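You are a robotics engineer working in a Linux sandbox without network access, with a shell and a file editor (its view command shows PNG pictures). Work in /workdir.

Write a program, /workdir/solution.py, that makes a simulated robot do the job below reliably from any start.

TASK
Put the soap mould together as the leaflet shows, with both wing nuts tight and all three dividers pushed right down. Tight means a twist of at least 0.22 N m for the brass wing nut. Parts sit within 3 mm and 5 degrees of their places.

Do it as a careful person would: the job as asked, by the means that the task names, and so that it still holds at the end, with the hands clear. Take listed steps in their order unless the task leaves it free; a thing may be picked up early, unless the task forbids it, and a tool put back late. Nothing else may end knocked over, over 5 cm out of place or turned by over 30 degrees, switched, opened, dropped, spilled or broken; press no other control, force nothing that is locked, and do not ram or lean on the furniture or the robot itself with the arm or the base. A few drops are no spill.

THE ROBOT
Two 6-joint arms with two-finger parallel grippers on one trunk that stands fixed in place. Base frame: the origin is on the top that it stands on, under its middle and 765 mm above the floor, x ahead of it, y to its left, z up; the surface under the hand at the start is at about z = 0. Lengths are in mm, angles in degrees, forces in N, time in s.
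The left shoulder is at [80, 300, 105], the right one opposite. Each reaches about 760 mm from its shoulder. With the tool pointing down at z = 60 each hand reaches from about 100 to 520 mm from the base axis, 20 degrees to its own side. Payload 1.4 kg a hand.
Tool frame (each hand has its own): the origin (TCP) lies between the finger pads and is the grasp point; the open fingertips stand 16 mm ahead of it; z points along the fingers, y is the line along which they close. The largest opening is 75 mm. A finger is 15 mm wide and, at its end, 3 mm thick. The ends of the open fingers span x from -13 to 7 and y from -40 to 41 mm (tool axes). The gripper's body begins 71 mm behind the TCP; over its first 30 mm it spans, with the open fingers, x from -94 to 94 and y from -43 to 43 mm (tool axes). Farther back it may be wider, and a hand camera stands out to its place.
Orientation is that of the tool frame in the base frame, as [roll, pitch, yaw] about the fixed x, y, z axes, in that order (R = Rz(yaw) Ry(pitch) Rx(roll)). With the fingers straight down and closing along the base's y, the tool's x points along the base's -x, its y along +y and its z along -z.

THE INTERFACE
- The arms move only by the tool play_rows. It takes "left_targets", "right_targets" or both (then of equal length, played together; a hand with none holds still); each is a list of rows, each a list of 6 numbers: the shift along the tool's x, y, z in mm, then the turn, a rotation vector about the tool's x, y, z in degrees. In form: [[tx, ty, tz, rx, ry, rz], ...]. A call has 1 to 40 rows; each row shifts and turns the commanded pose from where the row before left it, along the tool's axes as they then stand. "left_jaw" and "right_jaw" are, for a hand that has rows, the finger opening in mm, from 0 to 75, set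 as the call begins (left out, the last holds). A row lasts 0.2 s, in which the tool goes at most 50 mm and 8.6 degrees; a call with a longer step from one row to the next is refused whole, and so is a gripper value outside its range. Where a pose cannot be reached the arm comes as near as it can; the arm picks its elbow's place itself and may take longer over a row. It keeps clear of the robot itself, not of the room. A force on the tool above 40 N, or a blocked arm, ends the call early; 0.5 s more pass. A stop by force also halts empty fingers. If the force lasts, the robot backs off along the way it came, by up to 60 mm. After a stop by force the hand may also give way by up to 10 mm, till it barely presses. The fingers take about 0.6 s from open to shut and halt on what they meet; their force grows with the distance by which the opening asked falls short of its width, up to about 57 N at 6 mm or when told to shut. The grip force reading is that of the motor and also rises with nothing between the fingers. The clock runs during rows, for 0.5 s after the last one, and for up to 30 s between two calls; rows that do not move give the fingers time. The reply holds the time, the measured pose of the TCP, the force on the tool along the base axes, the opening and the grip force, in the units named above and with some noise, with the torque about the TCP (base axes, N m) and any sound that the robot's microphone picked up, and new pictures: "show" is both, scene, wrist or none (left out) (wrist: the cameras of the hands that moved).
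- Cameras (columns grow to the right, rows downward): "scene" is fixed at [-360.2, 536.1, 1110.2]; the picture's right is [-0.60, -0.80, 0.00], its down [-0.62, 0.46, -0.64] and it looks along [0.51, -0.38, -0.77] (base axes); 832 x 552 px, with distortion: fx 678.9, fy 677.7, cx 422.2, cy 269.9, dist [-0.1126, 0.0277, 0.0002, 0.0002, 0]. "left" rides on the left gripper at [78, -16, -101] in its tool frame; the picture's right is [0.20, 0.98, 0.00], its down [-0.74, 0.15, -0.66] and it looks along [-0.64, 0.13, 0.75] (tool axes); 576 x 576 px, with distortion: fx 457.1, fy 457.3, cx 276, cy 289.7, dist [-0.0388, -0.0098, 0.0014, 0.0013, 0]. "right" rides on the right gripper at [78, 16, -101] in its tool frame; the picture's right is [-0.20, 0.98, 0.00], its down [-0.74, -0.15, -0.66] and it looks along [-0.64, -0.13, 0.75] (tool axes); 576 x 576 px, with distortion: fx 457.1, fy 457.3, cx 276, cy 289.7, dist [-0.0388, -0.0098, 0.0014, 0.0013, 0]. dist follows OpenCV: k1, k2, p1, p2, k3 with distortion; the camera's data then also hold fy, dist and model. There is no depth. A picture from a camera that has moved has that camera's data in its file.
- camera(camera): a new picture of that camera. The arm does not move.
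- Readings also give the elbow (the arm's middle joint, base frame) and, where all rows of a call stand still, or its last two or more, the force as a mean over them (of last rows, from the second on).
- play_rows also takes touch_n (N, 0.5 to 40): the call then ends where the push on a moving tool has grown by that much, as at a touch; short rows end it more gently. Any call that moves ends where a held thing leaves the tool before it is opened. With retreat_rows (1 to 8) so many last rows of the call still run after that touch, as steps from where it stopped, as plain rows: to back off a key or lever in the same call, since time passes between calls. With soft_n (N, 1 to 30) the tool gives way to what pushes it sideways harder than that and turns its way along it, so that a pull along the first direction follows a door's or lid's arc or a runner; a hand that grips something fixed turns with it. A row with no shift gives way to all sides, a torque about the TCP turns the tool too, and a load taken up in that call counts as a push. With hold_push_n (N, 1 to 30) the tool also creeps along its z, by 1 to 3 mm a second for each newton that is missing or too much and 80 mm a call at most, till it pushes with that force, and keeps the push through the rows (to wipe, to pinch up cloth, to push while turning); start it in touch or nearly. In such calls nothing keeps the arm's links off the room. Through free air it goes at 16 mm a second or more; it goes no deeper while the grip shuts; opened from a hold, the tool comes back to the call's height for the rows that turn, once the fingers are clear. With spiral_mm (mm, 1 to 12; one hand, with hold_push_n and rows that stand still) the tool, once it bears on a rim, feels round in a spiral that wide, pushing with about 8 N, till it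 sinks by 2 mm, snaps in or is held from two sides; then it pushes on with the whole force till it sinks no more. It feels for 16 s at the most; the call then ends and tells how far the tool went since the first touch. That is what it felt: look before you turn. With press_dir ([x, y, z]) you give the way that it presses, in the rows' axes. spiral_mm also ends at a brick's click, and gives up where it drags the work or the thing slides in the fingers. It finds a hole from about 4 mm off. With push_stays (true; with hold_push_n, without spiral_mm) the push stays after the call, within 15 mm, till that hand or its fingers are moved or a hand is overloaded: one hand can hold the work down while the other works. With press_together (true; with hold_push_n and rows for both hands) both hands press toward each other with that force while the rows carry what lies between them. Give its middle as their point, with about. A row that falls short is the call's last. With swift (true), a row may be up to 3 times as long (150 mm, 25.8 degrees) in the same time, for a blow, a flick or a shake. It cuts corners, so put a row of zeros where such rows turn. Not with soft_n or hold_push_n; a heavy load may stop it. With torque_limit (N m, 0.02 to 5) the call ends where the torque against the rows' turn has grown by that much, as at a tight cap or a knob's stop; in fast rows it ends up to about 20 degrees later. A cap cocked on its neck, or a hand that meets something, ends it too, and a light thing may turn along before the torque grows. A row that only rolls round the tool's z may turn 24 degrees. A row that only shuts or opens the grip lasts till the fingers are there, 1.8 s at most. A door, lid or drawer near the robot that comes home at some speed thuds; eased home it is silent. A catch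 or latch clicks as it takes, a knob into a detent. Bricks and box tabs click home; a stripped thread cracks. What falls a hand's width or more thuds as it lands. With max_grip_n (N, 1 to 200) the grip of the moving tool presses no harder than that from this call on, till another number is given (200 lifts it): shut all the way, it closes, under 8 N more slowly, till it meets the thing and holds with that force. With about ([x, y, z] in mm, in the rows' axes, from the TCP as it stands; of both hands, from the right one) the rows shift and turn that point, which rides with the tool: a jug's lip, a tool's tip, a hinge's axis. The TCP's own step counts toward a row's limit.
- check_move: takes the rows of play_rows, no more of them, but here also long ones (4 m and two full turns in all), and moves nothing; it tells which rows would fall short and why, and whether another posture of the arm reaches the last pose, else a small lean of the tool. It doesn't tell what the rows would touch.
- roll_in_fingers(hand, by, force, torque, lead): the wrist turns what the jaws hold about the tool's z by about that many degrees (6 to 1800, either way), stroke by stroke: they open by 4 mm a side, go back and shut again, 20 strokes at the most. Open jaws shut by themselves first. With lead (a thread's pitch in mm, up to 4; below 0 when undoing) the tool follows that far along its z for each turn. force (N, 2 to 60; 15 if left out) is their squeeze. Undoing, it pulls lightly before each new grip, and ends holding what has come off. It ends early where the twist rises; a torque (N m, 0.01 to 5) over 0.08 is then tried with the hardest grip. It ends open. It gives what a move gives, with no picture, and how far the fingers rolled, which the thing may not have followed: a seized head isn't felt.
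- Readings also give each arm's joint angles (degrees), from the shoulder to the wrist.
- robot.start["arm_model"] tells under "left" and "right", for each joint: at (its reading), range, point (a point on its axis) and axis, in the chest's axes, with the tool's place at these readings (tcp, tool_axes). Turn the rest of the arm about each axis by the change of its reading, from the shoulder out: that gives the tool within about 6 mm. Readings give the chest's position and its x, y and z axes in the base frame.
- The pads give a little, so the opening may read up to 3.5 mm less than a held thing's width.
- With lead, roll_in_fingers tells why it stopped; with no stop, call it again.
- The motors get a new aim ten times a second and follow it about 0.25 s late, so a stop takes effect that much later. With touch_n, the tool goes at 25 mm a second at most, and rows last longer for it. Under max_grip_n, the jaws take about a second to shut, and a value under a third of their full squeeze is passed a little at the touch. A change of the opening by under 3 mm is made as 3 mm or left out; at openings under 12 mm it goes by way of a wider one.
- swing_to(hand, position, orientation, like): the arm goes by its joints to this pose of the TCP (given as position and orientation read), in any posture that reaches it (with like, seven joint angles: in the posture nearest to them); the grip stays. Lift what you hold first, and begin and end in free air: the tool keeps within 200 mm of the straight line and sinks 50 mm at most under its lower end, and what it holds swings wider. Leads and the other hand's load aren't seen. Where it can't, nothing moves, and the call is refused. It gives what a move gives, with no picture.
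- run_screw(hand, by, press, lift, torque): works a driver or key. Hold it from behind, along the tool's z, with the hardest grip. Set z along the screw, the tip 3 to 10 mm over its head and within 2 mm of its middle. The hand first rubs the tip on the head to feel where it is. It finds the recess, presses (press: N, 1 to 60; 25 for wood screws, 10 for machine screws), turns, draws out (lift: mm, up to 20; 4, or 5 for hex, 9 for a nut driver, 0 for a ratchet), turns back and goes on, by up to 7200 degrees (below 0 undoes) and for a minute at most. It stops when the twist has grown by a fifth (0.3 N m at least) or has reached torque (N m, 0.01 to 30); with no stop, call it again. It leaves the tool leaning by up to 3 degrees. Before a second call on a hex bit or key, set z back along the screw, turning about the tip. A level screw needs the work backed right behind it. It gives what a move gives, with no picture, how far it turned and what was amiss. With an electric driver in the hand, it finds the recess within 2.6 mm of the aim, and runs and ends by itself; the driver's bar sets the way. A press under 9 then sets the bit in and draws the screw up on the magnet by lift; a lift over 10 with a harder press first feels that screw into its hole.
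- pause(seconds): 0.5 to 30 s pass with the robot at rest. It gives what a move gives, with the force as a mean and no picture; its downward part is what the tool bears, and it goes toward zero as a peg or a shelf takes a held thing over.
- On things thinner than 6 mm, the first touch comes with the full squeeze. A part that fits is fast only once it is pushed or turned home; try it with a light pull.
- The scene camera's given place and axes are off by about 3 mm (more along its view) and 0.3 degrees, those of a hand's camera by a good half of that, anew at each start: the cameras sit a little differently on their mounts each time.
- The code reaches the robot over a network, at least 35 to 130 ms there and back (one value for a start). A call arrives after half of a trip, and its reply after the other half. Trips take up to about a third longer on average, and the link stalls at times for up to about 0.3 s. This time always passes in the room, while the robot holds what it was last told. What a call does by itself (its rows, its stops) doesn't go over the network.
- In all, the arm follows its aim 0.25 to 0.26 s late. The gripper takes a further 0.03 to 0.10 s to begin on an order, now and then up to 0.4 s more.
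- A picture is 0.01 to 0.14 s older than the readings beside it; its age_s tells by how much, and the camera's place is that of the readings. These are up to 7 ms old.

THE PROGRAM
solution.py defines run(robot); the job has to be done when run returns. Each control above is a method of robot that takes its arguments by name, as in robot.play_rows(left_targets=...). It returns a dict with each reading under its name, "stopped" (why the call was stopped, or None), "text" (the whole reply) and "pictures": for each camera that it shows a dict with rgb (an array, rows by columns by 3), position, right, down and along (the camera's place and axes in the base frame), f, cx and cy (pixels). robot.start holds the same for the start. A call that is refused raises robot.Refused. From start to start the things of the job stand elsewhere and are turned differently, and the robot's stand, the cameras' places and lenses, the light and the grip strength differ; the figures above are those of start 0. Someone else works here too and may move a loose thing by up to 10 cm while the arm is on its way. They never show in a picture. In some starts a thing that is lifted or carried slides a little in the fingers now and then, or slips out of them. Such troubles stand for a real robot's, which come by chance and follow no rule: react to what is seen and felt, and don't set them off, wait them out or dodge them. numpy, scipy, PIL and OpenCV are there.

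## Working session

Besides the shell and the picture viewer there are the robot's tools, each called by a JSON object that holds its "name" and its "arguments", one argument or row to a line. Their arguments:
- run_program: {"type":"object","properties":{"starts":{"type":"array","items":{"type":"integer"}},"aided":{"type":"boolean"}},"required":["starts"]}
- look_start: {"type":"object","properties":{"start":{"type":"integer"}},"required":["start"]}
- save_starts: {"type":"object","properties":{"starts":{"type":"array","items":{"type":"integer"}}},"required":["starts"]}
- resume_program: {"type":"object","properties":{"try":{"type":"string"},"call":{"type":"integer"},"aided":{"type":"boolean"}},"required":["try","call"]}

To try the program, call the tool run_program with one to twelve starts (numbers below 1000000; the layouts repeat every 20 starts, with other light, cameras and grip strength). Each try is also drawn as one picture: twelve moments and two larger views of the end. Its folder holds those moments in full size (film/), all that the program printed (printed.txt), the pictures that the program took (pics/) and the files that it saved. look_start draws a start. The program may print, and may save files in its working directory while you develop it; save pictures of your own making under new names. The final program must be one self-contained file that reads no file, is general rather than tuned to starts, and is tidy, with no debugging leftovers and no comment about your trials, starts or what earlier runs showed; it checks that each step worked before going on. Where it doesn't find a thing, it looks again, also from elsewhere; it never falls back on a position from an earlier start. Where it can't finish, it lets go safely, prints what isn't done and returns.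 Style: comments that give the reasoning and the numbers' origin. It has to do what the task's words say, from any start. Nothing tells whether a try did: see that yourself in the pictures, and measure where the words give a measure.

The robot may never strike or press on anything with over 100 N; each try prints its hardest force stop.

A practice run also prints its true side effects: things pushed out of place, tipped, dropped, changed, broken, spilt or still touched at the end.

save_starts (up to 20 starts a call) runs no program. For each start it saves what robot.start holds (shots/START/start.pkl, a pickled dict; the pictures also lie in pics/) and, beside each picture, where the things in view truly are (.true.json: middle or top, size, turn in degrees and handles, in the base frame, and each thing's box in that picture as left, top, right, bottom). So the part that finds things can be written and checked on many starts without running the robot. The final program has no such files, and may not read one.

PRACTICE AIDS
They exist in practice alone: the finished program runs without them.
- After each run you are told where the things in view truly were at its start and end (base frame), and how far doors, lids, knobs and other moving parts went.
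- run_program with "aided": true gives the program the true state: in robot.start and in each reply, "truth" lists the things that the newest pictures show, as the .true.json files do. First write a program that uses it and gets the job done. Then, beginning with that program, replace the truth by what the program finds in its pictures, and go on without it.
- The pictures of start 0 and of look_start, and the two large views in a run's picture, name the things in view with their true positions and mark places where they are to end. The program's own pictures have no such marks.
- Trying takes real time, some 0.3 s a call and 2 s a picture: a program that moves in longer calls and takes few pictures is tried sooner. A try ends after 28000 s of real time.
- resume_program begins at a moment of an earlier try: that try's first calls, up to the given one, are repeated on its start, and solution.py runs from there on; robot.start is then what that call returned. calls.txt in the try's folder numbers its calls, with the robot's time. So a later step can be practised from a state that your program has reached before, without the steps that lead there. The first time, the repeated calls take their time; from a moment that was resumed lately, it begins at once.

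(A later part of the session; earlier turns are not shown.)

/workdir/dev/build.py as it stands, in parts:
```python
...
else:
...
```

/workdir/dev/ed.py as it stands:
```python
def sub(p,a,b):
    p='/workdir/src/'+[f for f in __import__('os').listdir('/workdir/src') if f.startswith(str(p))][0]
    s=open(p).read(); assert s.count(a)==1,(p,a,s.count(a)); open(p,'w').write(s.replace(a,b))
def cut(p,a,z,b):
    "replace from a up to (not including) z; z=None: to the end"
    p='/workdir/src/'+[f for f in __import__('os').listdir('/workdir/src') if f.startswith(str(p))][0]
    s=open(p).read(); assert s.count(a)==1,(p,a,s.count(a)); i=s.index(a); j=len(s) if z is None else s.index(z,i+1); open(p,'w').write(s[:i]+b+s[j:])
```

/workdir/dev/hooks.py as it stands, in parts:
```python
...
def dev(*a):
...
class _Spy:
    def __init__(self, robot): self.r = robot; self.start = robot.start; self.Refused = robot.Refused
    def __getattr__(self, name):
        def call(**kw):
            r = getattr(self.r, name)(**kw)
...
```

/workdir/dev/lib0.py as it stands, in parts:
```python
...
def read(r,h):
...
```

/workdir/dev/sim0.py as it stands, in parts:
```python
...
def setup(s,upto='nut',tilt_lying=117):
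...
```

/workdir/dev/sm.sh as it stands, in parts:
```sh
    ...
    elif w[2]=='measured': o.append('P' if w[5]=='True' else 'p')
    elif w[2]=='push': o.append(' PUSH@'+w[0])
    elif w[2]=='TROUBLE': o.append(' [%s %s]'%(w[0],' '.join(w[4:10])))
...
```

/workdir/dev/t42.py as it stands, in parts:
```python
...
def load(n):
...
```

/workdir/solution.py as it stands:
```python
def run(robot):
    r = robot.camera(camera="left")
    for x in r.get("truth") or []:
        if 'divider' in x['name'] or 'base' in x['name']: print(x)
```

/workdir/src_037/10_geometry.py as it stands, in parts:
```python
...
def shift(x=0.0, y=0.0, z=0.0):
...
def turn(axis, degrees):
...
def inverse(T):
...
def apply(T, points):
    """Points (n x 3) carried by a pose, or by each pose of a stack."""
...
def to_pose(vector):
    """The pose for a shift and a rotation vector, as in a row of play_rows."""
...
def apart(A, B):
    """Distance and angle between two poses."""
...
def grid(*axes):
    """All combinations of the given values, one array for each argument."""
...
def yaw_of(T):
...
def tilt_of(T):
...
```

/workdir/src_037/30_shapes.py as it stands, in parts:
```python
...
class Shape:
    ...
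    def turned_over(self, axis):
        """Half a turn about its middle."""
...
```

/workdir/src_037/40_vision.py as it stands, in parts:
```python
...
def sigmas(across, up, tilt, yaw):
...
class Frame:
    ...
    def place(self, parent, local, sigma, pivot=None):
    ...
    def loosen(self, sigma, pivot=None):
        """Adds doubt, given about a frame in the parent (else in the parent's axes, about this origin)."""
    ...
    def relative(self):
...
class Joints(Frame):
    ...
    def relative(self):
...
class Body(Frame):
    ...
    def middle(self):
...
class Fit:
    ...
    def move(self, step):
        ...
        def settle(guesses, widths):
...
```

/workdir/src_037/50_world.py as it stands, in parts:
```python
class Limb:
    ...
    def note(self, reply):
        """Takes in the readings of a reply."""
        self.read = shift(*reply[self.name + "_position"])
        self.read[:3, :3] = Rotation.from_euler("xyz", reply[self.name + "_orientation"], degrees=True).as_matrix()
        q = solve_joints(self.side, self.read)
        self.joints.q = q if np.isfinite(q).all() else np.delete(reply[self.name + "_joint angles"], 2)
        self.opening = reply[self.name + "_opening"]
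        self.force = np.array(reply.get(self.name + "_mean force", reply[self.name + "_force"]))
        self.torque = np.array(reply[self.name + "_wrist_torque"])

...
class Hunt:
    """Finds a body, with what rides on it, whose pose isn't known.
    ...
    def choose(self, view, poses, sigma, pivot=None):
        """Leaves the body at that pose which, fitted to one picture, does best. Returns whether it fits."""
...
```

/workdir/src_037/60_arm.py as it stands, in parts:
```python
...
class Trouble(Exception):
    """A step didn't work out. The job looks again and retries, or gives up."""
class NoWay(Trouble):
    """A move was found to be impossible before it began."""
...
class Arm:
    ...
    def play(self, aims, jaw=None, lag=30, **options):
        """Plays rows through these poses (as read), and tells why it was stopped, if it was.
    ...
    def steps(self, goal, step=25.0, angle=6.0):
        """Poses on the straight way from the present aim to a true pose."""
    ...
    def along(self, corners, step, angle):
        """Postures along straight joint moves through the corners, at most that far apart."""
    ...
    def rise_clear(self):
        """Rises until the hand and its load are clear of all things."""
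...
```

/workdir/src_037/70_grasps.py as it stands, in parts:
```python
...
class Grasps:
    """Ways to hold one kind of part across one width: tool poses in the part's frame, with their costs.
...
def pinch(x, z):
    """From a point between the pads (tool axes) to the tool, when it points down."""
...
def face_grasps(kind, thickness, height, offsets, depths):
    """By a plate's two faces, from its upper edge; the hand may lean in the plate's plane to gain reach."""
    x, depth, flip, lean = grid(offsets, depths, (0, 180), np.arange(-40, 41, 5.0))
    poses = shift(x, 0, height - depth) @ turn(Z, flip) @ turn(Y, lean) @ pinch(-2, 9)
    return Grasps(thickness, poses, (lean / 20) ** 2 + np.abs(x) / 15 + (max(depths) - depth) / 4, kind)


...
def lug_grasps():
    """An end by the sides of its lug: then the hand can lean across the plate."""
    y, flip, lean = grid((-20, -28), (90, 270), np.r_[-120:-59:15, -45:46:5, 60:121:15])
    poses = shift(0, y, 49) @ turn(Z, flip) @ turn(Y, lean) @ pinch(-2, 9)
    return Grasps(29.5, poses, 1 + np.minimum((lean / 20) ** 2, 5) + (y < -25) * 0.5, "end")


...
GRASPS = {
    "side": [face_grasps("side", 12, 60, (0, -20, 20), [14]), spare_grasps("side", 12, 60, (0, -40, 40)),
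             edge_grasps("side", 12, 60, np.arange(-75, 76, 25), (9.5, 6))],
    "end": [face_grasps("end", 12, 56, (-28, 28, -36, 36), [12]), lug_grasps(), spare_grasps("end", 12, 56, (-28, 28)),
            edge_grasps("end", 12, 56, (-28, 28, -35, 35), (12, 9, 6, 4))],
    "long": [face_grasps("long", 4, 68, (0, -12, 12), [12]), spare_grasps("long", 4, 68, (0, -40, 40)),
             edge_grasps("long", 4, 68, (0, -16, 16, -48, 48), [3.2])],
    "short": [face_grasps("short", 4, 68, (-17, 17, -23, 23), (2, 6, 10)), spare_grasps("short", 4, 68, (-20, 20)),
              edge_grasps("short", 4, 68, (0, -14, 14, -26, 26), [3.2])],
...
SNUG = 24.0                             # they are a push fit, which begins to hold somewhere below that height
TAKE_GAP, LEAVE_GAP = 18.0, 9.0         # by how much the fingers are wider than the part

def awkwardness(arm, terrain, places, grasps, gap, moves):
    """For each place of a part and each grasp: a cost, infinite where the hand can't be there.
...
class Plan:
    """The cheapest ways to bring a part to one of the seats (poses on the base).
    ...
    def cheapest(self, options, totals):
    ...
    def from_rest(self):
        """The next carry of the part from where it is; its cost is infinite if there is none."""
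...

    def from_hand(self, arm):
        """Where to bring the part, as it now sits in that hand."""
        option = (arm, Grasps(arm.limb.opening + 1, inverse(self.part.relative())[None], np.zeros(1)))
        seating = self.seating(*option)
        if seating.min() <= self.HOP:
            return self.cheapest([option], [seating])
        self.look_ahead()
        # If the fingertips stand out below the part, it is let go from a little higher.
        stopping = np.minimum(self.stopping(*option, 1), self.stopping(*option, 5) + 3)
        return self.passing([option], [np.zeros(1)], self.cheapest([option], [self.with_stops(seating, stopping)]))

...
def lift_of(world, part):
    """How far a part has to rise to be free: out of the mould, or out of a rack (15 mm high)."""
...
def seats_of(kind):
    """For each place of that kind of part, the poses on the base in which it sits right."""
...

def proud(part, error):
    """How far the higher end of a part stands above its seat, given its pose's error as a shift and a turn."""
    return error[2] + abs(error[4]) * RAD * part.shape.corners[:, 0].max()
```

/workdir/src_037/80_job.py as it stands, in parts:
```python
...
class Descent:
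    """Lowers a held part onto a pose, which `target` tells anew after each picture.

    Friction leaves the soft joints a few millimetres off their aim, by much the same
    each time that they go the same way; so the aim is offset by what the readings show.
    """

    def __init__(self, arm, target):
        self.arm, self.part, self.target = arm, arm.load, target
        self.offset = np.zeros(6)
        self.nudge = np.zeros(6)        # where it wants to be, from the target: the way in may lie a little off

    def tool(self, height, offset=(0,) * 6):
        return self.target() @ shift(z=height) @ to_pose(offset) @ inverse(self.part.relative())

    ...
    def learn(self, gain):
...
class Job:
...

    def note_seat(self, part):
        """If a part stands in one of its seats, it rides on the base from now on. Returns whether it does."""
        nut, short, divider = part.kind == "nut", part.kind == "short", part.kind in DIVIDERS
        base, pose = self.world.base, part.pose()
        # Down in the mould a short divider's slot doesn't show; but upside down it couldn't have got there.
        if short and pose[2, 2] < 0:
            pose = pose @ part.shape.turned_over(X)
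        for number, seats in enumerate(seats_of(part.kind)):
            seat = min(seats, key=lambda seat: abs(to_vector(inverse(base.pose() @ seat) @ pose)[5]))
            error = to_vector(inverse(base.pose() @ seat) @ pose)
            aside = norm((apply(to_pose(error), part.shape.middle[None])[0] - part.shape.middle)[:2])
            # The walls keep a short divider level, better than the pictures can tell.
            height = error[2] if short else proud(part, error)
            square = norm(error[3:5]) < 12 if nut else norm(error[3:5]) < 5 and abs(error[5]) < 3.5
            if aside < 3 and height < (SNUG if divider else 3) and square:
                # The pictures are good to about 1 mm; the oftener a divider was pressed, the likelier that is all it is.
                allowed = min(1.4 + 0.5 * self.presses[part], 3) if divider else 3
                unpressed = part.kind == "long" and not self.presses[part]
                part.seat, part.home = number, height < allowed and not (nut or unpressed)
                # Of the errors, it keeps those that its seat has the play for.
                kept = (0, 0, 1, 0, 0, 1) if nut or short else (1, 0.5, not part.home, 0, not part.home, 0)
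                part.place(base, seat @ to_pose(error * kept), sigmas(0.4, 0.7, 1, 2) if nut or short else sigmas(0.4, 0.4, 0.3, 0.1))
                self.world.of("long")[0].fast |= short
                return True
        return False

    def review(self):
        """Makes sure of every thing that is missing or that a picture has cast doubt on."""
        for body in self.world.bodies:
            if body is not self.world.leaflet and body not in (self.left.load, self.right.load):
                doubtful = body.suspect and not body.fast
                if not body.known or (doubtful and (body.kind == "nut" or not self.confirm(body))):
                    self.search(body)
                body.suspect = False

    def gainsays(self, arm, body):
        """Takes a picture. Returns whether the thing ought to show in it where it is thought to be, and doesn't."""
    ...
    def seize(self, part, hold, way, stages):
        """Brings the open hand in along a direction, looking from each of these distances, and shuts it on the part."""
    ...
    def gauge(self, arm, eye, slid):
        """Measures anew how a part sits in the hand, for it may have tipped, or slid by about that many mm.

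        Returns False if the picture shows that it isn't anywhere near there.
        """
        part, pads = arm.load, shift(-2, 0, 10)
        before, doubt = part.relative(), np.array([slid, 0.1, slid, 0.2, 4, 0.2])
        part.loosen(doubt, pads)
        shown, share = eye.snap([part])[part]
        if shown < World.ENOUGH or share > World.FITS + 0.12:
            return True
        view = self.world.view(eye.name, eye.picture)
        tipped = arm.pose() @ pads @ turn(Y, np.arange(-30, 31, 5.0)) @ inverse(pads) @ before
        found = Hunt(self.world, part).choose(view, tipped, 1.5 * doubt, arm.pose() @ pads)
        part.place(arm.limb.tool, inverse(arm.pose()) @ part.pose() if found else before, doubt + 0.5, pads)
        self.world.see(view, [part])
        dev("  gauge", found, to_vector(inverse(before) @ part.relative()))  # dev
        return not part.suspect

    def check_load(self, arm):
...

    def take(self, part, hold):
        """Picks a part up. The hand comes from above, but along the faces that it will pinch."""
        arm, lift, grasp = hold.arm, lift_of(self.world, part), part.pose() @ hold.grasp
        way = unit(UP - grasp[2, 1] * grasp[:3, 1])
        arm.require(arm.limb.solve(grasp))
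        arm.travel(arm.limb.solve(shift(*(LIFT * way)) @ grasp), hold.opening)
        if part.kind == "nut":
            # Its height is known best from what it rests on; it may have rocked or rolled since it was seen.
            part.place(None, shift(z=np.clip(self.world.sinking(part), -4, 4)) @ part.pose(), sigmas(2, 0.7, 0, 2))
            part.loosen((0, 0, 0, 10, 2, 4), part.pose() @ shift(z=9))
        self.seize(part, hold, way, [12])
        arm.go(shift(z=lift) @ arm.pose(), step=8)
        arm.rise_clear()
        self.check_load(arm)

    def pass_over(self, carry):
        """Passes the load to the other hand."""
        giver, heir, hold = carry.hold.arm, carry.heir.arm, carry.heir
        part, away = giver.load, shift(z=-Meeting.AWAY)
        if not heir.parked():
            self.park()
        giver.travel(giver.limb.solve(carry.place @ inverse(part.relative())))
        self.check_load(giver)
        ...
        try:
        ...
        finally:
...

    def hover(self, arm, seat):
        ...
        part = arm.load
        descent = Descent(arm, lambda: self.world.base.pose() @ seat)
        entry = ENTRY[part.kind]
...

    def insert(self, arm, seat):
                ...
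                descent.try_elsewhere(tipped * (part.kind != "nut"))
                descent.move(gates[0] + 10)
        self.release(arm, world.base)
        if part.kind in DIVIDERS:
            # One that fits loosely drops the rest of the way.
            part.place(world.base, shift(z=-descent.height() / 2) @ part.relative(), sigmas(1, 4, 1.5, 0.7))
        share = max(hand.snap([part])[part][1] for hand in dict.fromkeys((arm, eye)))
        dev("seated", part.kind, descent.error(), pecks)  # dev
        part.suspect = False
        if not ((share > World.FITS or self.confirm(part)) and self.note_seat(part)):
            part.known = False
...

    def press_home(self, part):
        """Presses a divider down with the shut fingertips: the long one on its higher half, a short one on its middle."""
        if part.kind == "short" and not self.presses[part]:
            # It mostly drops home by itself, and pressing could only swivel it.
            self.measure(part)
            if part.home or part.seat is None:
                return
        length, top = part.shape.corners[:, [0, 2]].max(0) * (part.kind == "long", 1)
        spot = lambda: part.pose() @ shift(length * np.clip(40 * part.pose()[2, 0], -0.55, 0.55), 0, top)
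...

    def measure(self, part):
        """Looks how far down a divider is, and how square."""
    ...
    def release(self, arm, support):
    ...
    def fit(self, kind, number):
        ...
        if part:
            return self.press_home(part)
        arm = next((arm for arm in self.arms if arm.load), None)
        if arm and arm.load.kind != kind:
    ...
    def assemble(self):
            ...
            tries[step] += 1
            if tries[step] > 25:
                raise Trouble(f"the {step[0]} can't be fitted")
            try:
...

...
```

```bash
cd /workdir && cat > /tmp/e.py <<'E'
exec(open('dev/ed.py').read())
cut(80,'    def note_seat(self, part):','    def review(self):','''    def note_seat(self, part):
        """If a part stands in one of its seats, it rides on the base from now on. Returns whether it does."""
        nut, short, divider = part.kind == "nut", part.kind == "short", part.kind in DIVIDERS
        base, pose = self.world.base, part.pose()
        # Down in the mould a short divider's slot doesn't show; but upside down it couldn't have got there.
        if short and pose[2, 2] < 0:
            pose = pose @ part.shape.turned_over(X)
        # A divider is judged by its upper edge: the rest lies in shade, where it may seem to lean as it can't.
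        mark = shift(*(part.shape.middle * (1, 1, 1 + divider)))
        most_aside, most_height, most_lean, most_swivel = SEATED[part.kind]
        for number, seats in enumerate(seats_of(part.kind)):
            seat, off = min(zip(seats, inverse(base.pose() @ seats @ mark) @ pose @ mark), key=lambda pair: abs(yaw_of(pair[1])))
            error = np.r_[off[:3, 3], 0, -off[2, 0] / RAD, yaw_of(off)]
            # The walls keep a short divider level, better than the pictures can tell.
            height = error[2] if short else proud(part, error)
            if norm(error[:2]) < most_aside and -5 - NUT_BITES * nut < height < most_height \\
                    and tilt_of(off) < most_lean and abs(error[5]) < most_swivel:
                # The pictures are good to about 1 mm; the oftener a divider was pressed, the likelier that is all it is.
                allowed = min(1.4 + 0.5 * self.presses[part], 3) if divider else 3
                unpressed = part.kind == "long" and not self.presses[part]
                part.seat, part.home = number, height < allowed and abs(error[5]) < SQUARE and not (nut or unpressed)
                # Of the errors, it keeps those that its seat has the play for.
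                kept = (0, 0, 1, 0, 0, 1) if nut or short else (1, 0.5, not part.home, 0, not part.home, 0)
                part.place(base, seat @ to_pose(error * kept), sigmas(0.4, 0.7, 1, 2) if nut or short else sigmas(0.4, 0.4, 0.3, 0.1))
                self.world.of("long")[0].fast |= short
                return True
        return False

''')
sub(70,'TAKE_GAP, LEAVE_GAP =','''SQUARE = 3.5                            # the task's 5 degrees, less what a picture may be off
# Within these a part is in its seat: mm aside, mm too high, degrees of lean, degrees of swivel.
SEATED = {"side": (3, 3, 5, SQUARE), "end": (3, 3, 5, SQUARE), "nut": (3, 3, 12, 180),
          "long": (3, SNUG, 20, SQUARE), "short": (6, SNUG, 40, 20)}
TAKE_GAP, LEAVE_GAP =''')
# insert's tail becomes its own step
sub(80,'''                descent.move(gates[0] + 10)
        self.release(arm, world.base)
''','''                descent.move(gates[0] + 10)
        dev("seated", part.kind, descent.error(), pecks)  # dev
        self.leave_seated(descent, eye)

    def leave_seated(self, descent, eye):
        """Lets go of a part that has been lowered into its seat, and checks that it stays there."""
        arm, part, world = descent.arm, descent.part, self.world
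        self.release(arm, world.base)
''')
sub(80,'''        dev("seated", part.kind, descent.error(), pecks)  # dev
        part.suspect = False
''','''        dev("left", part.kind, descent.error(), share)  # dev
        part.suspect = False
''')
sub(80,'''    def press_home(self, part):
        """Presses a divider down with the shut fingertips: the long one on its higher half, a short one on its middle."""
        if part.kind == "short" and not self.presses[part]:
            # It mostly drops home by itself, and pressing could only swivel it.
            self.measure(part)
            if part.home or part.seat is None:
                return
''','''    def settle(self, part):
        """Brings a divider that stands in its seat right home."""
        if part.kind == "short" and not self.presses[part]:
            # It mostly drops home by itself, and pressing could only swivel it.
            self.measure(part)
            if part.home or part.seat is None:
                return
        if apart(seats_of(part.kind)[part.seat], turn(Z, yaw_of(part.relative())))[1].min() > SQUARE:
            self.square_up(part)
        else:
            self.press_home(part)

    def square_up(self, part):
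        """Turns a swivelled divider square where it stands; if it were lifted, the other dividers might come along."""
        seats = seats_of(part.kind)[part.seat]
        seat = seats[np.argmin(apart(seats, part.relative())[1])]
        self.grasp(part, Plan(self.arms, self.world, part, seat[None]).in_place())
        descent = Descent(next(arm for arm in self.arms if arm.load), lambda: self.world.base.pose() @ seat)
        for _ in range(2):
            descent.move(descent.height() - 1, 1)
            descent.learn(0.8)
        dev("squared", descent.error())  # dev
        self.leave_seated(descent, descent.arm)

    def press_home(self, part):
        """Presses a divider down with the shut fingertips: the long one on its higher half, a short one on its middle."""
''')
sub(80,'            return self.press_home(part)\n','            return self.settle(part)\n')
sub(80,'''    def take(self, part, hold):
        """Picks a part up. The hand comes from above, but along the faces that it will pinch."""
        arm, lift, grasp = hold.arm, lift_of(self.world, part), part.pose() @ hold.grasp
''','''    def grasp(self, part, hold):
        """Grips a part where it rests. The hand comes from above, but along the faces that it will pinch."""
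        arm, grasp = hold.arm, part.pose() @ hold.grasp
''')
sub(80,'''        self.seize(part, hold, way, [12])
''','''        self.seize(part, hold, way, [12])

    def take(self, part, hold):
        """Picks a part up, and checks how it has come to sit in the hand."""
        arm, lift = hold.arm, lift_of(self.world, part)
        self.grasp(part, hold)
''')
sub(70,'''    def from_hand(self, arm):''','''    def in_place(self):
        """A hold on a part that stands in its seat already."""
        carry = self.cheapest(self.options, [awkwardness(arm, self.terrain, self.goals, grasps, TAKE_GAP, [shift(z=LIFT) @ self.goals])
                                             + grasps.costs for arm, grasps in self.options])
        if np.isinf(carry.cost):
            raise NoWay(f"no hand can get at the {self.part.kind}")
        return carry.hold

    def from_hand(self, arm):''')
# time
sub(50,'''        self.opening = reply[self.name + "_opening"]
''','''        self.time, self.opening = reply["time_s"], reply[self.name + "_opening"]
''')
sub(80,'            if tries[step] > 25:\n','            if tries[step] > 25 or self.left.limb.time > self.PATIENCE:\n')
sub(80,'''
    def __init__(self, robot):
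        self.robot, self.world = robot''','''    PATIENCE = 3600.0       # seconds; the job takes about 1000

    def __init__(self, robot):
        self.robot, self.world = robot''')
# slides
sub(80,'''        found = Hunt(self.world, part).choose(view, tipped, 1.5 * doubt, arm.pose() @ pads)
''','''        sunk = shift(z=-slid * np.array([2.5, 5, 7.5])) @ arm.pose() @ before
        found = Hunt(self.world, part).choose(view, [*tipped, *sunk], 1.5 * doubt, arm.pose() @ pads)
''')
E
python3 /tmp/e.py && echo "Job.PATIENCE = 1750" >> dev/hooks.py && cat dev/sim0.py && grep -h "gauge" runs/03[0-6]_start*/log.txt | awk '{print $4,$5,$6,$7,$8,$9,$10}' | head -70
```

```text
exec(open('/workdir/dev/env.py').read())
def setup(s,upto='nut',tilt_lying=117):
    start=pickle.load(open(f'/workdir/shots/{s}/start.pkl','rb'));w=World(start);tr=truth(s)
    for b in w.bodies[:4]:
        t=[t for t in tr if t['name']==NAMES[b.kind]][0];b.place(None,shift(*t['centre'][:2])@turn(Z,t['yaw']+(90 if 'board' in b.kind else 180)),np.zeros(6))
    for b,t in zip(w.of('nut'),[t for t in tr if 'nut' in t['name']]*2):
        lay(w,b,t['centre'][:2],t['yaw'],tilt_lying if t['tilt']>60 else 0)
    for b in w.bodies: b.known=True
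    arms=[Arm(None,w,n) for n in('left','right')];arms[0].other,arms[1].other=arms[1],arms[0]
    for kind in('side','end','nut','long','short'):
        if kind==upto: break
        for part,seats in zip(w.of(kind),seats_of(kind)): part.place(w.base,seats[0],np.zeros(6));part.seat=0
    return w,arms
def lay(w,b,xy,yaw,tilt):
    T=shift(*xy)@turn(Z,yaw)@turn(X,tilt)@shift(*-b.shape.middle)
    P=apply(T,b.shape.corners);b.place(None,shift(z=(Terrain(w.bodies[:3]).under(P)-P[:,2]).max())@T,np.zeros(6))
def topview(w):
    h=Terrain(w.known()).heights[260:860,200:1320]
    return cv2.applyColorMap(np.uint8(np.sqrt(h.clip(0,100))*25),cv2.COLORMAP_VIRIDIS)[::-1,::-1].copy()
True [-0.3 -18.3 1.2 -21.1 0.5 0.2]
True [-0.7 -3.0 -8.9 -3.0 0.3 0.2]
True [-0.7 -0.2 0.1 0.2 6.0 -0.3]
False [-0.1 0.2 -0.1 -0.0 -0.2 -0.1]
True [1.8 0.1 -12.8 0.2 -0.7 -0.2]
True [1.8 -0.5 -13.6 -0.6 -2.0 -0.3]
False [0.0 0.0 -0.0 0.0 0.0 0.0]
```

```bash
cd /workdir && cat > /tmp/e.py <<'E'
exec(open('dev/ed.py').read())
sub(80,'''most_aside and -5 - NUT_BITES * nut < height < most_height \\
                    and tilt_of''','''most_aside and height < most_height and tilt_of''')
sub(70,'''    """By a plate's two faces, from its upper edge; the hand may lean in the plate's plane to gain reach."""
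''','''    """By a plate's two faces, from its upper edge; the hand may lean in the plate's plane to gain reach.

    The deeper the grip, the farther the plate can slide in it without falling.
    """
''')
sub(70,'(max(depths) - depth) / 4, kind)','(max(depths) - depth) / 5, kind)')
sub(70,'face_grasps("side", 12, 60, (0, -20, 20), [14])','face_grasps("side", 12, 60, (0, -20, 20), (14, 20, 26))')
sub(70,'face_grasps("end", 12, 56, (-28, 28, -36, 36), [12])','face_grasps("end", 12, 56, (-28, 28, -36, 36), (12, 20))')
sub(70,'face_grasps("long", 4, 68, (0, -12, 12), [12])','face_grasps("long", 4, 68, (0, -12, 12), (12, 18, 24))')
sub(70,'(2, 6, 10))','(2, 6, 10, 15))')
sub(70,'''    y, flip, lean = grid((-20, -28), (90, 270), np.r_[-120:-59:15, -45:46:5, 60:121:15])
    poses = shift(0, y, 49) @ turn(Z, flip) @ turn(Y, lean) @ pinch(-2, 9)
    return Grasps(29.5, poses, 1 + np.minimum((lean / 20) ** 2, 5) + (y < -25) * 0.5, "end")
''','''    y, ahead, flip, lean = grid((-20, -28), (9, 3), (90, 270), np.r_[-120:-59:15, -45:46:5, 60:121:15])
    poses = shift(0, y, 49) @ turn(Z, flip) @ turn(Y, lean) @ pinch(-2, ahead)
    return Grasps(29.5, poses, 0.4 + ahead / 5 + np.minimum((lean / 20) ** 2, 5) + (y < -25) * 0.5, "end")
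''')
E
python3 /tmp/e.py; cat > dev/t43.py <<'E'
import os; os.environ.setdefault('OPENBLAS_NUM_THREADS','1')
exec(open('/workdir/dev/sim0.py').read())
def dev(*a): pass
for s in map(int,sys.argv[1].split(',')):
    o=[]
    for kind in ('side','end','long','short'):
        w,arms=setup(s,kind)
        for a in arms: a.limb.joints.q=Arm.PARKED
        parts=w.of(kind)
        for n in ((1,0) if kind=='short' else range(len(parts))):
            t=time.time(); cs=[(Plan(arms,w,p,seats_of(kind)[n]).from_rest(),p) for p in parts if p.seat is None]
            c,p=min(cs,key=lambda c:c[0].cost); g=c.hold.grasp
            tips=apply(g,FINGER_POINTS)[:,2].min()
            o.append('%s%s c%.0f w%.0f d%.0f l%.0f%s'%(c.hold.arm.name[0].upper(),kind[:2],c.cost,c.hold.width,p.shape.corners[:,2].max()-tips,tilt_of(g@DOWN),'' if c.seat is not None else '>' if c.heir else '_'))
            p.place(w.base,seats_of(kind)[n][0],np.zeros(6)); p.seat=n
    print(s,' | '.join(o),flush=True)
E
(python3 dev/t43.py 0,1,2,3,4,5,6,7,8,9 > /tmp/a & python3 dev/t43.py 10,11,12,13,14,15,16,17,18,19 > /tmp/b; wait; cat /tmp/a /tmp/b)
```

```text
0 Lsi c0 w12 d35 l5 | Lsi c0 w12 d34 l0 | Ren c2 w30 d22 l5 | Ren c4 w30 d23 l25 | Llo c0 w4 d33 l10 | Rsh c4 w4 d25 l20 | Rsh c2 w4 d24 l15
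1 Lsi c0 w12 d35 l5 | Lsi c0 w12 d34 l0 | Ren c2 w30 d22 l5 | Ren c10 w30 d23 l35 | Llo c0 w4 d33 l5 | Rsh c6 w4 d26 l30 | Rsh c3 w4 d25 l20
2 Lsi c0 w12 d34 l0 | Lsi c0 w12 d34 l0 | Ren c2 w30 d22 l5 | Ren c9 w30 d23 l35 | Llo c0 w4 d33 l5 | Rsh c6 w4 d26 l30 | Rsh c4 w4 d25 l20
3 Lsi c0 w12 d34 l0 | Lsi c0 w12 d34 l0 | Ren c2 w30 d22 l5 | Ren c4 w30 d22 l20 | Llo c0 w4 d33 l5 | Rsh c5 w4 d25 l20 | Rsh c4 w4 d24 l10
4 Lsi c0 w12 d35 l5 | Lsi c0 w12 d34 l0 | Ren c2 w30 d22 l5 | Ren c5 w30 d23 l25 | Llo c0 w4 d33 l10 | Rsh c5 w4 d25 l25 | Rsh c4 w4 d24 l10
5 Lsi c0 w12 d35 l10 | Lsi c0 w12 d34 l0 | Ren c2 w30 d22 l5 | Ren c4 w30 d23 l25 | Llo c1 w4 d33 l10 | Rsh c4 w4 d24 l10 | Rsh c3 w4 d24 l15
6 Lsi c0 w12 d34 l0 | Lsi c0 w12 d34 l5 | Ren c2 w30 d22 l5 | Ren c16 w12 d29 l5_ | Llo c0 w4 d32 l0 | Rsh c6 w4 d26 l30 | Rsh c5 w4 d24 l10
7 Lsi c0 w12 d34 l0 | Lsi c0 w12 d34 l0 | Ren c2 w30 d22 l5 | Ren c14 w30 d21 l0_ | Llo c0 w4 d33 l5 | Rsh c7 w4 d26 l35 | Rsh c3 w4 d24 l10
8 Lsi c0 w12 d34 l0 | Lsi c0 w12 d34 l0 | Ren c2 w30 d22 l5 | Ren c5 w30 d23 l30 | Llo c0 w4 d33 l5 | Rsh c5 w4 d25 l25 | Rsh c3 w4 d24 l15
9 Lsi c0 w12 d34 l0 | Lsi c0 w12 d34 l0 | Ren c2 w30 d22 l5 | Ren c15 w30 d21 l0_ | Llo c0 w4 d32 l0 | Rsh c37 w4 d21 l40> | Rsh c7 w4 d24 l15
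10 Lsi c0 w12 d34 l0 | Lsi c0 w12 d34 l0 | Ren c2 w30 d22 l5 | Ren c14 w30 d21 l0_ | Llo c0 w4 d33 l5 | Rsh c6 w4 d26 l30 | Rsh c4 w4 d25 l20
11 Lsi c0 w12 d34 l0 | Lsi c0 w12 d34 l0 | Ren c2 w30 d22 l5 | Ren c14 w30 d21 l0_ | Llo c0 w4 d33 l5 | Rsh c13 w4 d26 l40 | Rsh c5 w4 d24 l10
12 Lsi c0 w12 d35 l5 | Lsi c0 w12 d34 l0 | Ren c2 w30 d22 l5 | Ren c14 w30 d21 l0_ | Llo c0 w4 d33 l5 | Rsh c6 w4 d26 l30 | Rsh c7 w4 d25 l20
13 Lsi c0 w12 d34 l0 | Lsi c0 w12 d34 l0 | Ren c2 w30 d22 l5 | Ren c15 w30 d22 l5_ | Llo c0 w4 d32 l0 | Rsh c35 w4 d21 l40> | Rsh c8 w4 d24 l15
14 Lsi c0 w12 d34 l0 | Lsi c0 w12 d34 l0 | Ren c2 w30 d22 l5 | Ren c14 w30 d21 l0_ | Llo c0 w4 d33 l5 | Lsh cinf w4 d13 l40 | Rsh c6 w4 d26 l30
15 Lsi c0 w12 d34 l0 | Lsi c0 w12 d34 l0 | Ren c2 w30 d22 l5 | Ren c14 w30 d21 l0_ | Llo c0 w4 d33 l5 | Rsh c48 w4 d23 l0> | Rsh c6 w4 d26 l30
16 Lsi c0 w12 d34 l0 | Lsi c0 w12 d34 l0 | Ren c2 w30 d22 l5 | Ren c14 w30 d21 l0_ | Llo c0 w4 d33 l5 | Rsh c9 w4 d26 l35 | Rsh c4 w4 d24 l10
17 Lsi c0 w12 d35 l5 | Lsi c0 w12 d34 l0 | Ren c2 w30 d22 l5 | Ren c4 w30 d23 l25 | Llo c0 w4 d33 l10 | Rsh c4 w4 d25 l20 | Rsh c2 w4 d24 l15
18 Lsi c0 w12 d34 l0 | Lsi c0 w12 d34 l0 | Ren c2 w30 d22 l5 | Ren c14 w30 d21 l0_ | Llo c0 w4 d33 l5 | Rsh c15 w4 d26 l40 | Rsh c6 w4 d24 l10
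19 Lsi c0 w12 d34 l0 | Lsi c0 w12 d34 l0 | Ren c2 w30 d22 l5 | Ren c14 w30 d21 l0_ | Llo c0 w4 d33 l5 | Rsh c12 w4 d26 l40 | Rsh c5 w4 d24 l10
```

```bash
cd /workdir && cat > dev/t44.py <<'E'
import pickle,glob,sys,re,numpy as np
for d in sorted(glob.glob('runs/%s_start*'%sys.argv[1])):
    try: L=[l.split() for l in open(d+'/log.txt')]
    except: continue
    R=None
    for i,w in enumerate(L):
        if w[2:5]==['carry','short','left']:
            R=R or {c:s for c,n,k,s in pickle.load(open(d+'/replies.pkl','rb'))}
            g=[x for x in L[i:] if x[2:3]==['gripped']]
            if not g: continue
            c=int(g[0][0]); o=[]
            for k in range(c-1,c+5):
                t=R.get(k,{}).get('truth')
                if t: o.append('%s/%s F%s'%([x['centre'][2] for x in t if x['name'].startswith('long')],[x['centre'][2] for x in t if x['name'].startswith('short')],R[k].get('left_force')))
            print(d[5:],c,w[5],' '.join(g[0][3:9]),' '.join(o).replace('.0','').replace(', ',','))
E
python3 dev/t44.py '0*' | cut -c1-330; python3 dev/t40.py '03[46]' long | cut -c1-150
```

```text
029_start11 544 3.03 [0.4 0.2 1.3 -0.0 0.0 -0.1] [54]/[42,54] F[3.3,-4.1,0.9] [54]/[42,54] F[1.1,-1.6,0.5] [54]/[42,135] F[-4.5,5,-4.1] [54]/[42,135] FNone [54]/[42,135] FNone [54]/[42,135] FNone
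029_start13 568 2.08 [-0.5 -0.3 -0.4 0.1 0.2 -0.0] [54]/[54] F[0.5,-0.7,1] [54]/[54] F[-2.9,1.2,-0.7] [54]/[131] F[0,-0.2,-1.1] [54]/[131] FNone [54]/[131] FNone [54]/[131] FNone
029_start14 610 1.70 [0.0 0.5 -1.3 -0.0 0.1 -0.0] [54]/[42,54] F[1.3,0,1.4] [54]/[42,54] F[-1.7,1.5,0.6] [54]/[42,134] F[-5.6,4.6,-3.4] [54]/[42,134] FNone [54]/[42,134] FNone [54]/[42,134] FNone
029_start15 582 2.26 [-0.2 0.1 0.3 0.2 -0.0 0.0] [54]/[54] F[1.6,-0.9,0.9] [54]/[54] F[-2.2,2.7,-0.2] [54]/[133] F[-3.5,2.2,-2.5] [54]/[133] FNone [54]/[133] FNone [54]/[133] FNone
029_start19 960 26.35 [-0.1 -0.4 -0.2 0.2 -0.1 -0.1] [54]/[42,54] F[3,0.4,1.1] [57]/[42,55] F[5.5,-2.5,6.7] [96]/[42,91] F[-2.3,1.9,-3.7] [83]/[42,113] F[-2.7,1,-3.3] [83]/[42,134] F[-4,1.4,-3.2] [83]/[42,134] FNone
029_start9 580 2.41 [-0.4 -0.5 -1.1 -0.3 -0.2 0.2] [54]/[42,54] F[-0.1,0.3,0.9] [54]/[42,54] F[-0.9,-0.2,0.5] [54]/[42,132] F[-2.7,3.1,-2.8] [54]/[42,132] FNone [54]/[42,132] FNone [54]/[42,132] FNone
036_start27 683 2.92 [0.3 -0.3 0.2 -0.1 -0.0 0.2] [54]/[54,20] F[0.5,0.3,1.9] [54]/[54,20] F[-0.7,-0.5,1.5] [54]/[132,20] F[-5.1,3.9,-3.5] [54]/[132,20] FNone [54]/[132,20] FNone [54]/[132,20] FNone
036_start27 744 27.17 [1.1 0.4 0.3 -0.1 -0.0 0.0] [54]/[54,20] F[2.3,-4.8,9.1] [54]/[54,20] F[-0.3,0.4,4.2] [54]/[54,55] F[6.2,-7.4,1.7] [54]/[54,55] FNone [54]/[54,55] FNone [54]/[54,55] FNone
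036_start35 743 2.13 [-0.4 0.6 -0.2 -0.3 0.2 -0.1] [54]/[6,54] F[2.4,-1.7,1.9] [54]/[6,54] F[3.4,-3.8,1.1] [54]/[6,135] F[-4.2,4.2,-3.3] [54]/[6,135] FNone [54]/[6,135] FNone [54]/[6,135] FNone
034_start20 581 seated long [1.2 0.3 9.7 0.3 -1.2 -0.0] 0 | ['z63 yaw+0 tilt1']
034_start20 604 measured long 0 True [-1.4 0.1 20.0 0.0 0.0 180.0] | ['z54 yaw+0 tilt1']
034_start21 563 seated long [0.9 0.0 11.5 0.4 -0.9 0.1] 6 | ['z65 yaw+0 tilt1']
034_start21 589 measured long 0 True [-0.8 -0.1 20.0 0.0 0.0 180.0] | ['z54 yaw+0 tilt1']
034_start22 521 seated long [1.1 -0.0 4.7 0.2 0.3 -0.1] 1 | ['z58 yaw+0 tilt1']
034_start22 545 measured long 0 True [-1.2 0.0 20.0 0.0 0.0 180.0] | ['z54 yaw+0 tilt1']
034_start24 586 seated long [0.3 0.3 4.9 0.2 -0.0 0.0] 0 | ['z59 yaw+1 tilt0']
034_start24 604 measured long 0 True [-0.5 0.2 20.0 0.0 0.0 180.0] | ['z54 yaw+1 tilt1']
034_start25 472 seated long [0.4 1.0 0.3 0.8 -0.4 0.0] 0 | ['z54 yaw+0 tilt1']
034_start25 494 measured long 0 True [-0.1 -0.4 20.0 0.0 0.0 180.0] | ['z54 yaw+0 tilt1']
034_start26 551 seated long [-0.5 0.1 2.4 0.5 0.3 0.0] 0 | ['z56 yaw+0 tilt1']
034_start26 573 measured long 0 True [0.5 0.2 20.0 0.0 0.0 180.0] | ['z54 yaw+0 tilt0']
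034_start28 455 seated long [-0.2 0.3 0.8 0.3 -0.1 -0.1] 0 | ['z54 yaw+0 tilt0']
034_start28 477 measured long 0 True [-0.1 -0.1 20.0 0.0 0.0 180.0] | ['z54 yaw+0 tilt1']
036_start27 583 seated long [-0.3 -0.1 8.9 0.5 -0.6 0.1] 0 | ['z63 yaw+0 tilt1']
036_start27 605 measured long 0 True [-0.3 -0.1 20.0 0.0 0.0 0.0] | ['z54 yaw+0 tilt1']
036_start34 530 seated long [-0.1 0.5 0.2 0.1 -0.2 0.3] 0 | ['z54 yaw+0 tilt0']
036_start34 547 measured long 0 True [0.3 0.0 20.0 0.0 0.0 180.0] | ['z54 yaw+0 tilt0']
036_start35 638 seated long [0.1 0.8 0.2 0.0 -0.3 -0.1] 0 | ['z54 yaw+0 tilt0']
036_start35 661 measured long 0 True [-0.1 -0.1 20.0 0.0 0.0 180.0] | ['z54 yaw+0 tilt0']
```

```bash
cd /workdir && cat > /tmp/e.py <<'E'
exec(open('dev/ed.py').read())
cut(80,'    def take(self, part, hold):','    def pass_over(self','''    def take(self, part, hold):
        """Picks a part up, and checks how it has come to sit in the hand."""
        arm, lift, seat = hold.arm, lift_of(self.world, part), None if part.seat is None else seat_of(part)
        self.grasp(part, hold)
        lifted = shift(z=lift) @ arm.pose()
        if seat is not None:
            self.unslot(Descent(arm, seat))
        arm.go(lifted, step=8)
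        arm.rise_clear()
        self.check_load(arm)

    def unslot(self, descent):
        """Draws a short divider just out of its slot. If the long one comes along, both go back while the ribs guide it."""
        long = self.world.of("long")[0]
        descent.move(GATES["short"][-1] + 4)
        if self.gainsays(descent.arm, long):
            descent.move(7)
            long.loosen(sigmas(1, 4, 1.5, 0.3))
            long.home = False
            self.leave_seated(descent, descent.arm)
            raise Trouble("the long divider clings to the short one")

''')
cut(80,'        seats = seats_of(part.kind)[part.seat]\n        seat = seats[np','        for _ in range(2):\n            descent.move(descent.height() - 1','''        seat = seat_of(part)
        hold = Plan(self.arms, self.world, part, seat[None]).in_place()
        self.grasp(part, hold)
        descent = Descent(hold.arm, seat)
''')
sub(80,'if apart(seats_of(part.kind)[part.seat], turn(Z, yaw_of(part.relative())))[1].min() > SQUARE:','if abs(yaw_of(inverse(seat_of(part)) @ part.relative())) > SQUARE:')
sub(80,'descent = Descent(arm, lambda: self.world.base.pose() @ seat)','descent = Descent(arm, seat)')
sub(80,'"""Lowers a held part onto a pose, which `target` tells anew after each picture.','"""Lowers a held part onto a seat, a pose on the base.')
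sub(80,'''    def __init__(self, arm, target):
        self.arm, self.part, self.target = arm, arm.load, target
''','''    def __init__(self, arm, seat):
        self.arm, self.part, self.seat = arm, arm.load, seat
''')
sub(80,'''    def tool(self, height, offset=''','''    def target(self):
        return self.arm.world.base.pose() @ self.seat

    def tool(self, height, offset=''')
sub(70,'''def proud(part, error):''','''def seat_of(part):
    """Of the right poses for a seated part, the one that it is nearest to."""
    seats = seats_of(part.kind)[part.seat]
    return seats[np.argmin(apart(seats, part.relative())[1])]


def proud(part, error):''')
E
python3 /tmp/e.py; cat > dev/x41.py <<'E'
# chaos: swivels the second short before letting go
_rel = Job.release; _N = []
def _swivel(self, arm, support):
    if arm.load.kind == 'short' and support and any(p.seat == 1 for p in self.world.of('short')) and not _N:
        _N.append(1); P = arm.load.pose()
        arm.play(arm.steps(P @ turn(Z, 9) @ inverse(P) @ arm.pose(), 2, 2)); dev('TROUBLE', 'the SWIVEL')
    return _rel(self, arm, support)
Job.release = _swivel
E
sed -i "s/    elif w\[2\]=='push'/    elif w[2]=='squared': o.append('Q')\n&/" dev/sm.sh
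export OPENBLAS_NUM_THREADS=1; (python3 dev/fake.py 13 & python3 dev/fake.py 18; wait) && python3 dev/build.py dev dev/x41.py
```

```text
286 tight 0.02 (np.float64(103.9999999999998), np.float64(0.5)) [305.  80.   0.   0.   0.  83.]
419 tight 0.02 (np.float64(38.99999999999993), np.float64(0.1354166666666572)) [305.  80.   0.   0.   0.  83.]
323 tight 0.02 (np.float64(-6.0000000000003695), np.float64(0.6041666666666572)) [256. 128.   0.   0.   0.  91.]
The mould is together.
18 calls 584 open []  Lsi12 Lsi12 Ren30 Ren30 Len30 Lnu45 Rnu45 Lnu45 Llo4 Rsh4 Rsh4 27s
435 tight 0.02 (np.float64(49.00000000000054), np.float64(0.65625)) [256. 128.   0.   0.   0.  91.]
The mould is together.
13 calls 631 open []  Lsi12 Lsi12 Ren30 Ren30 Len30 Rnu45 Rnu45 Rnu45 Lnu18 Llo4 Rsh4 Lsh4 Rsh4 42s
2889 lines
```

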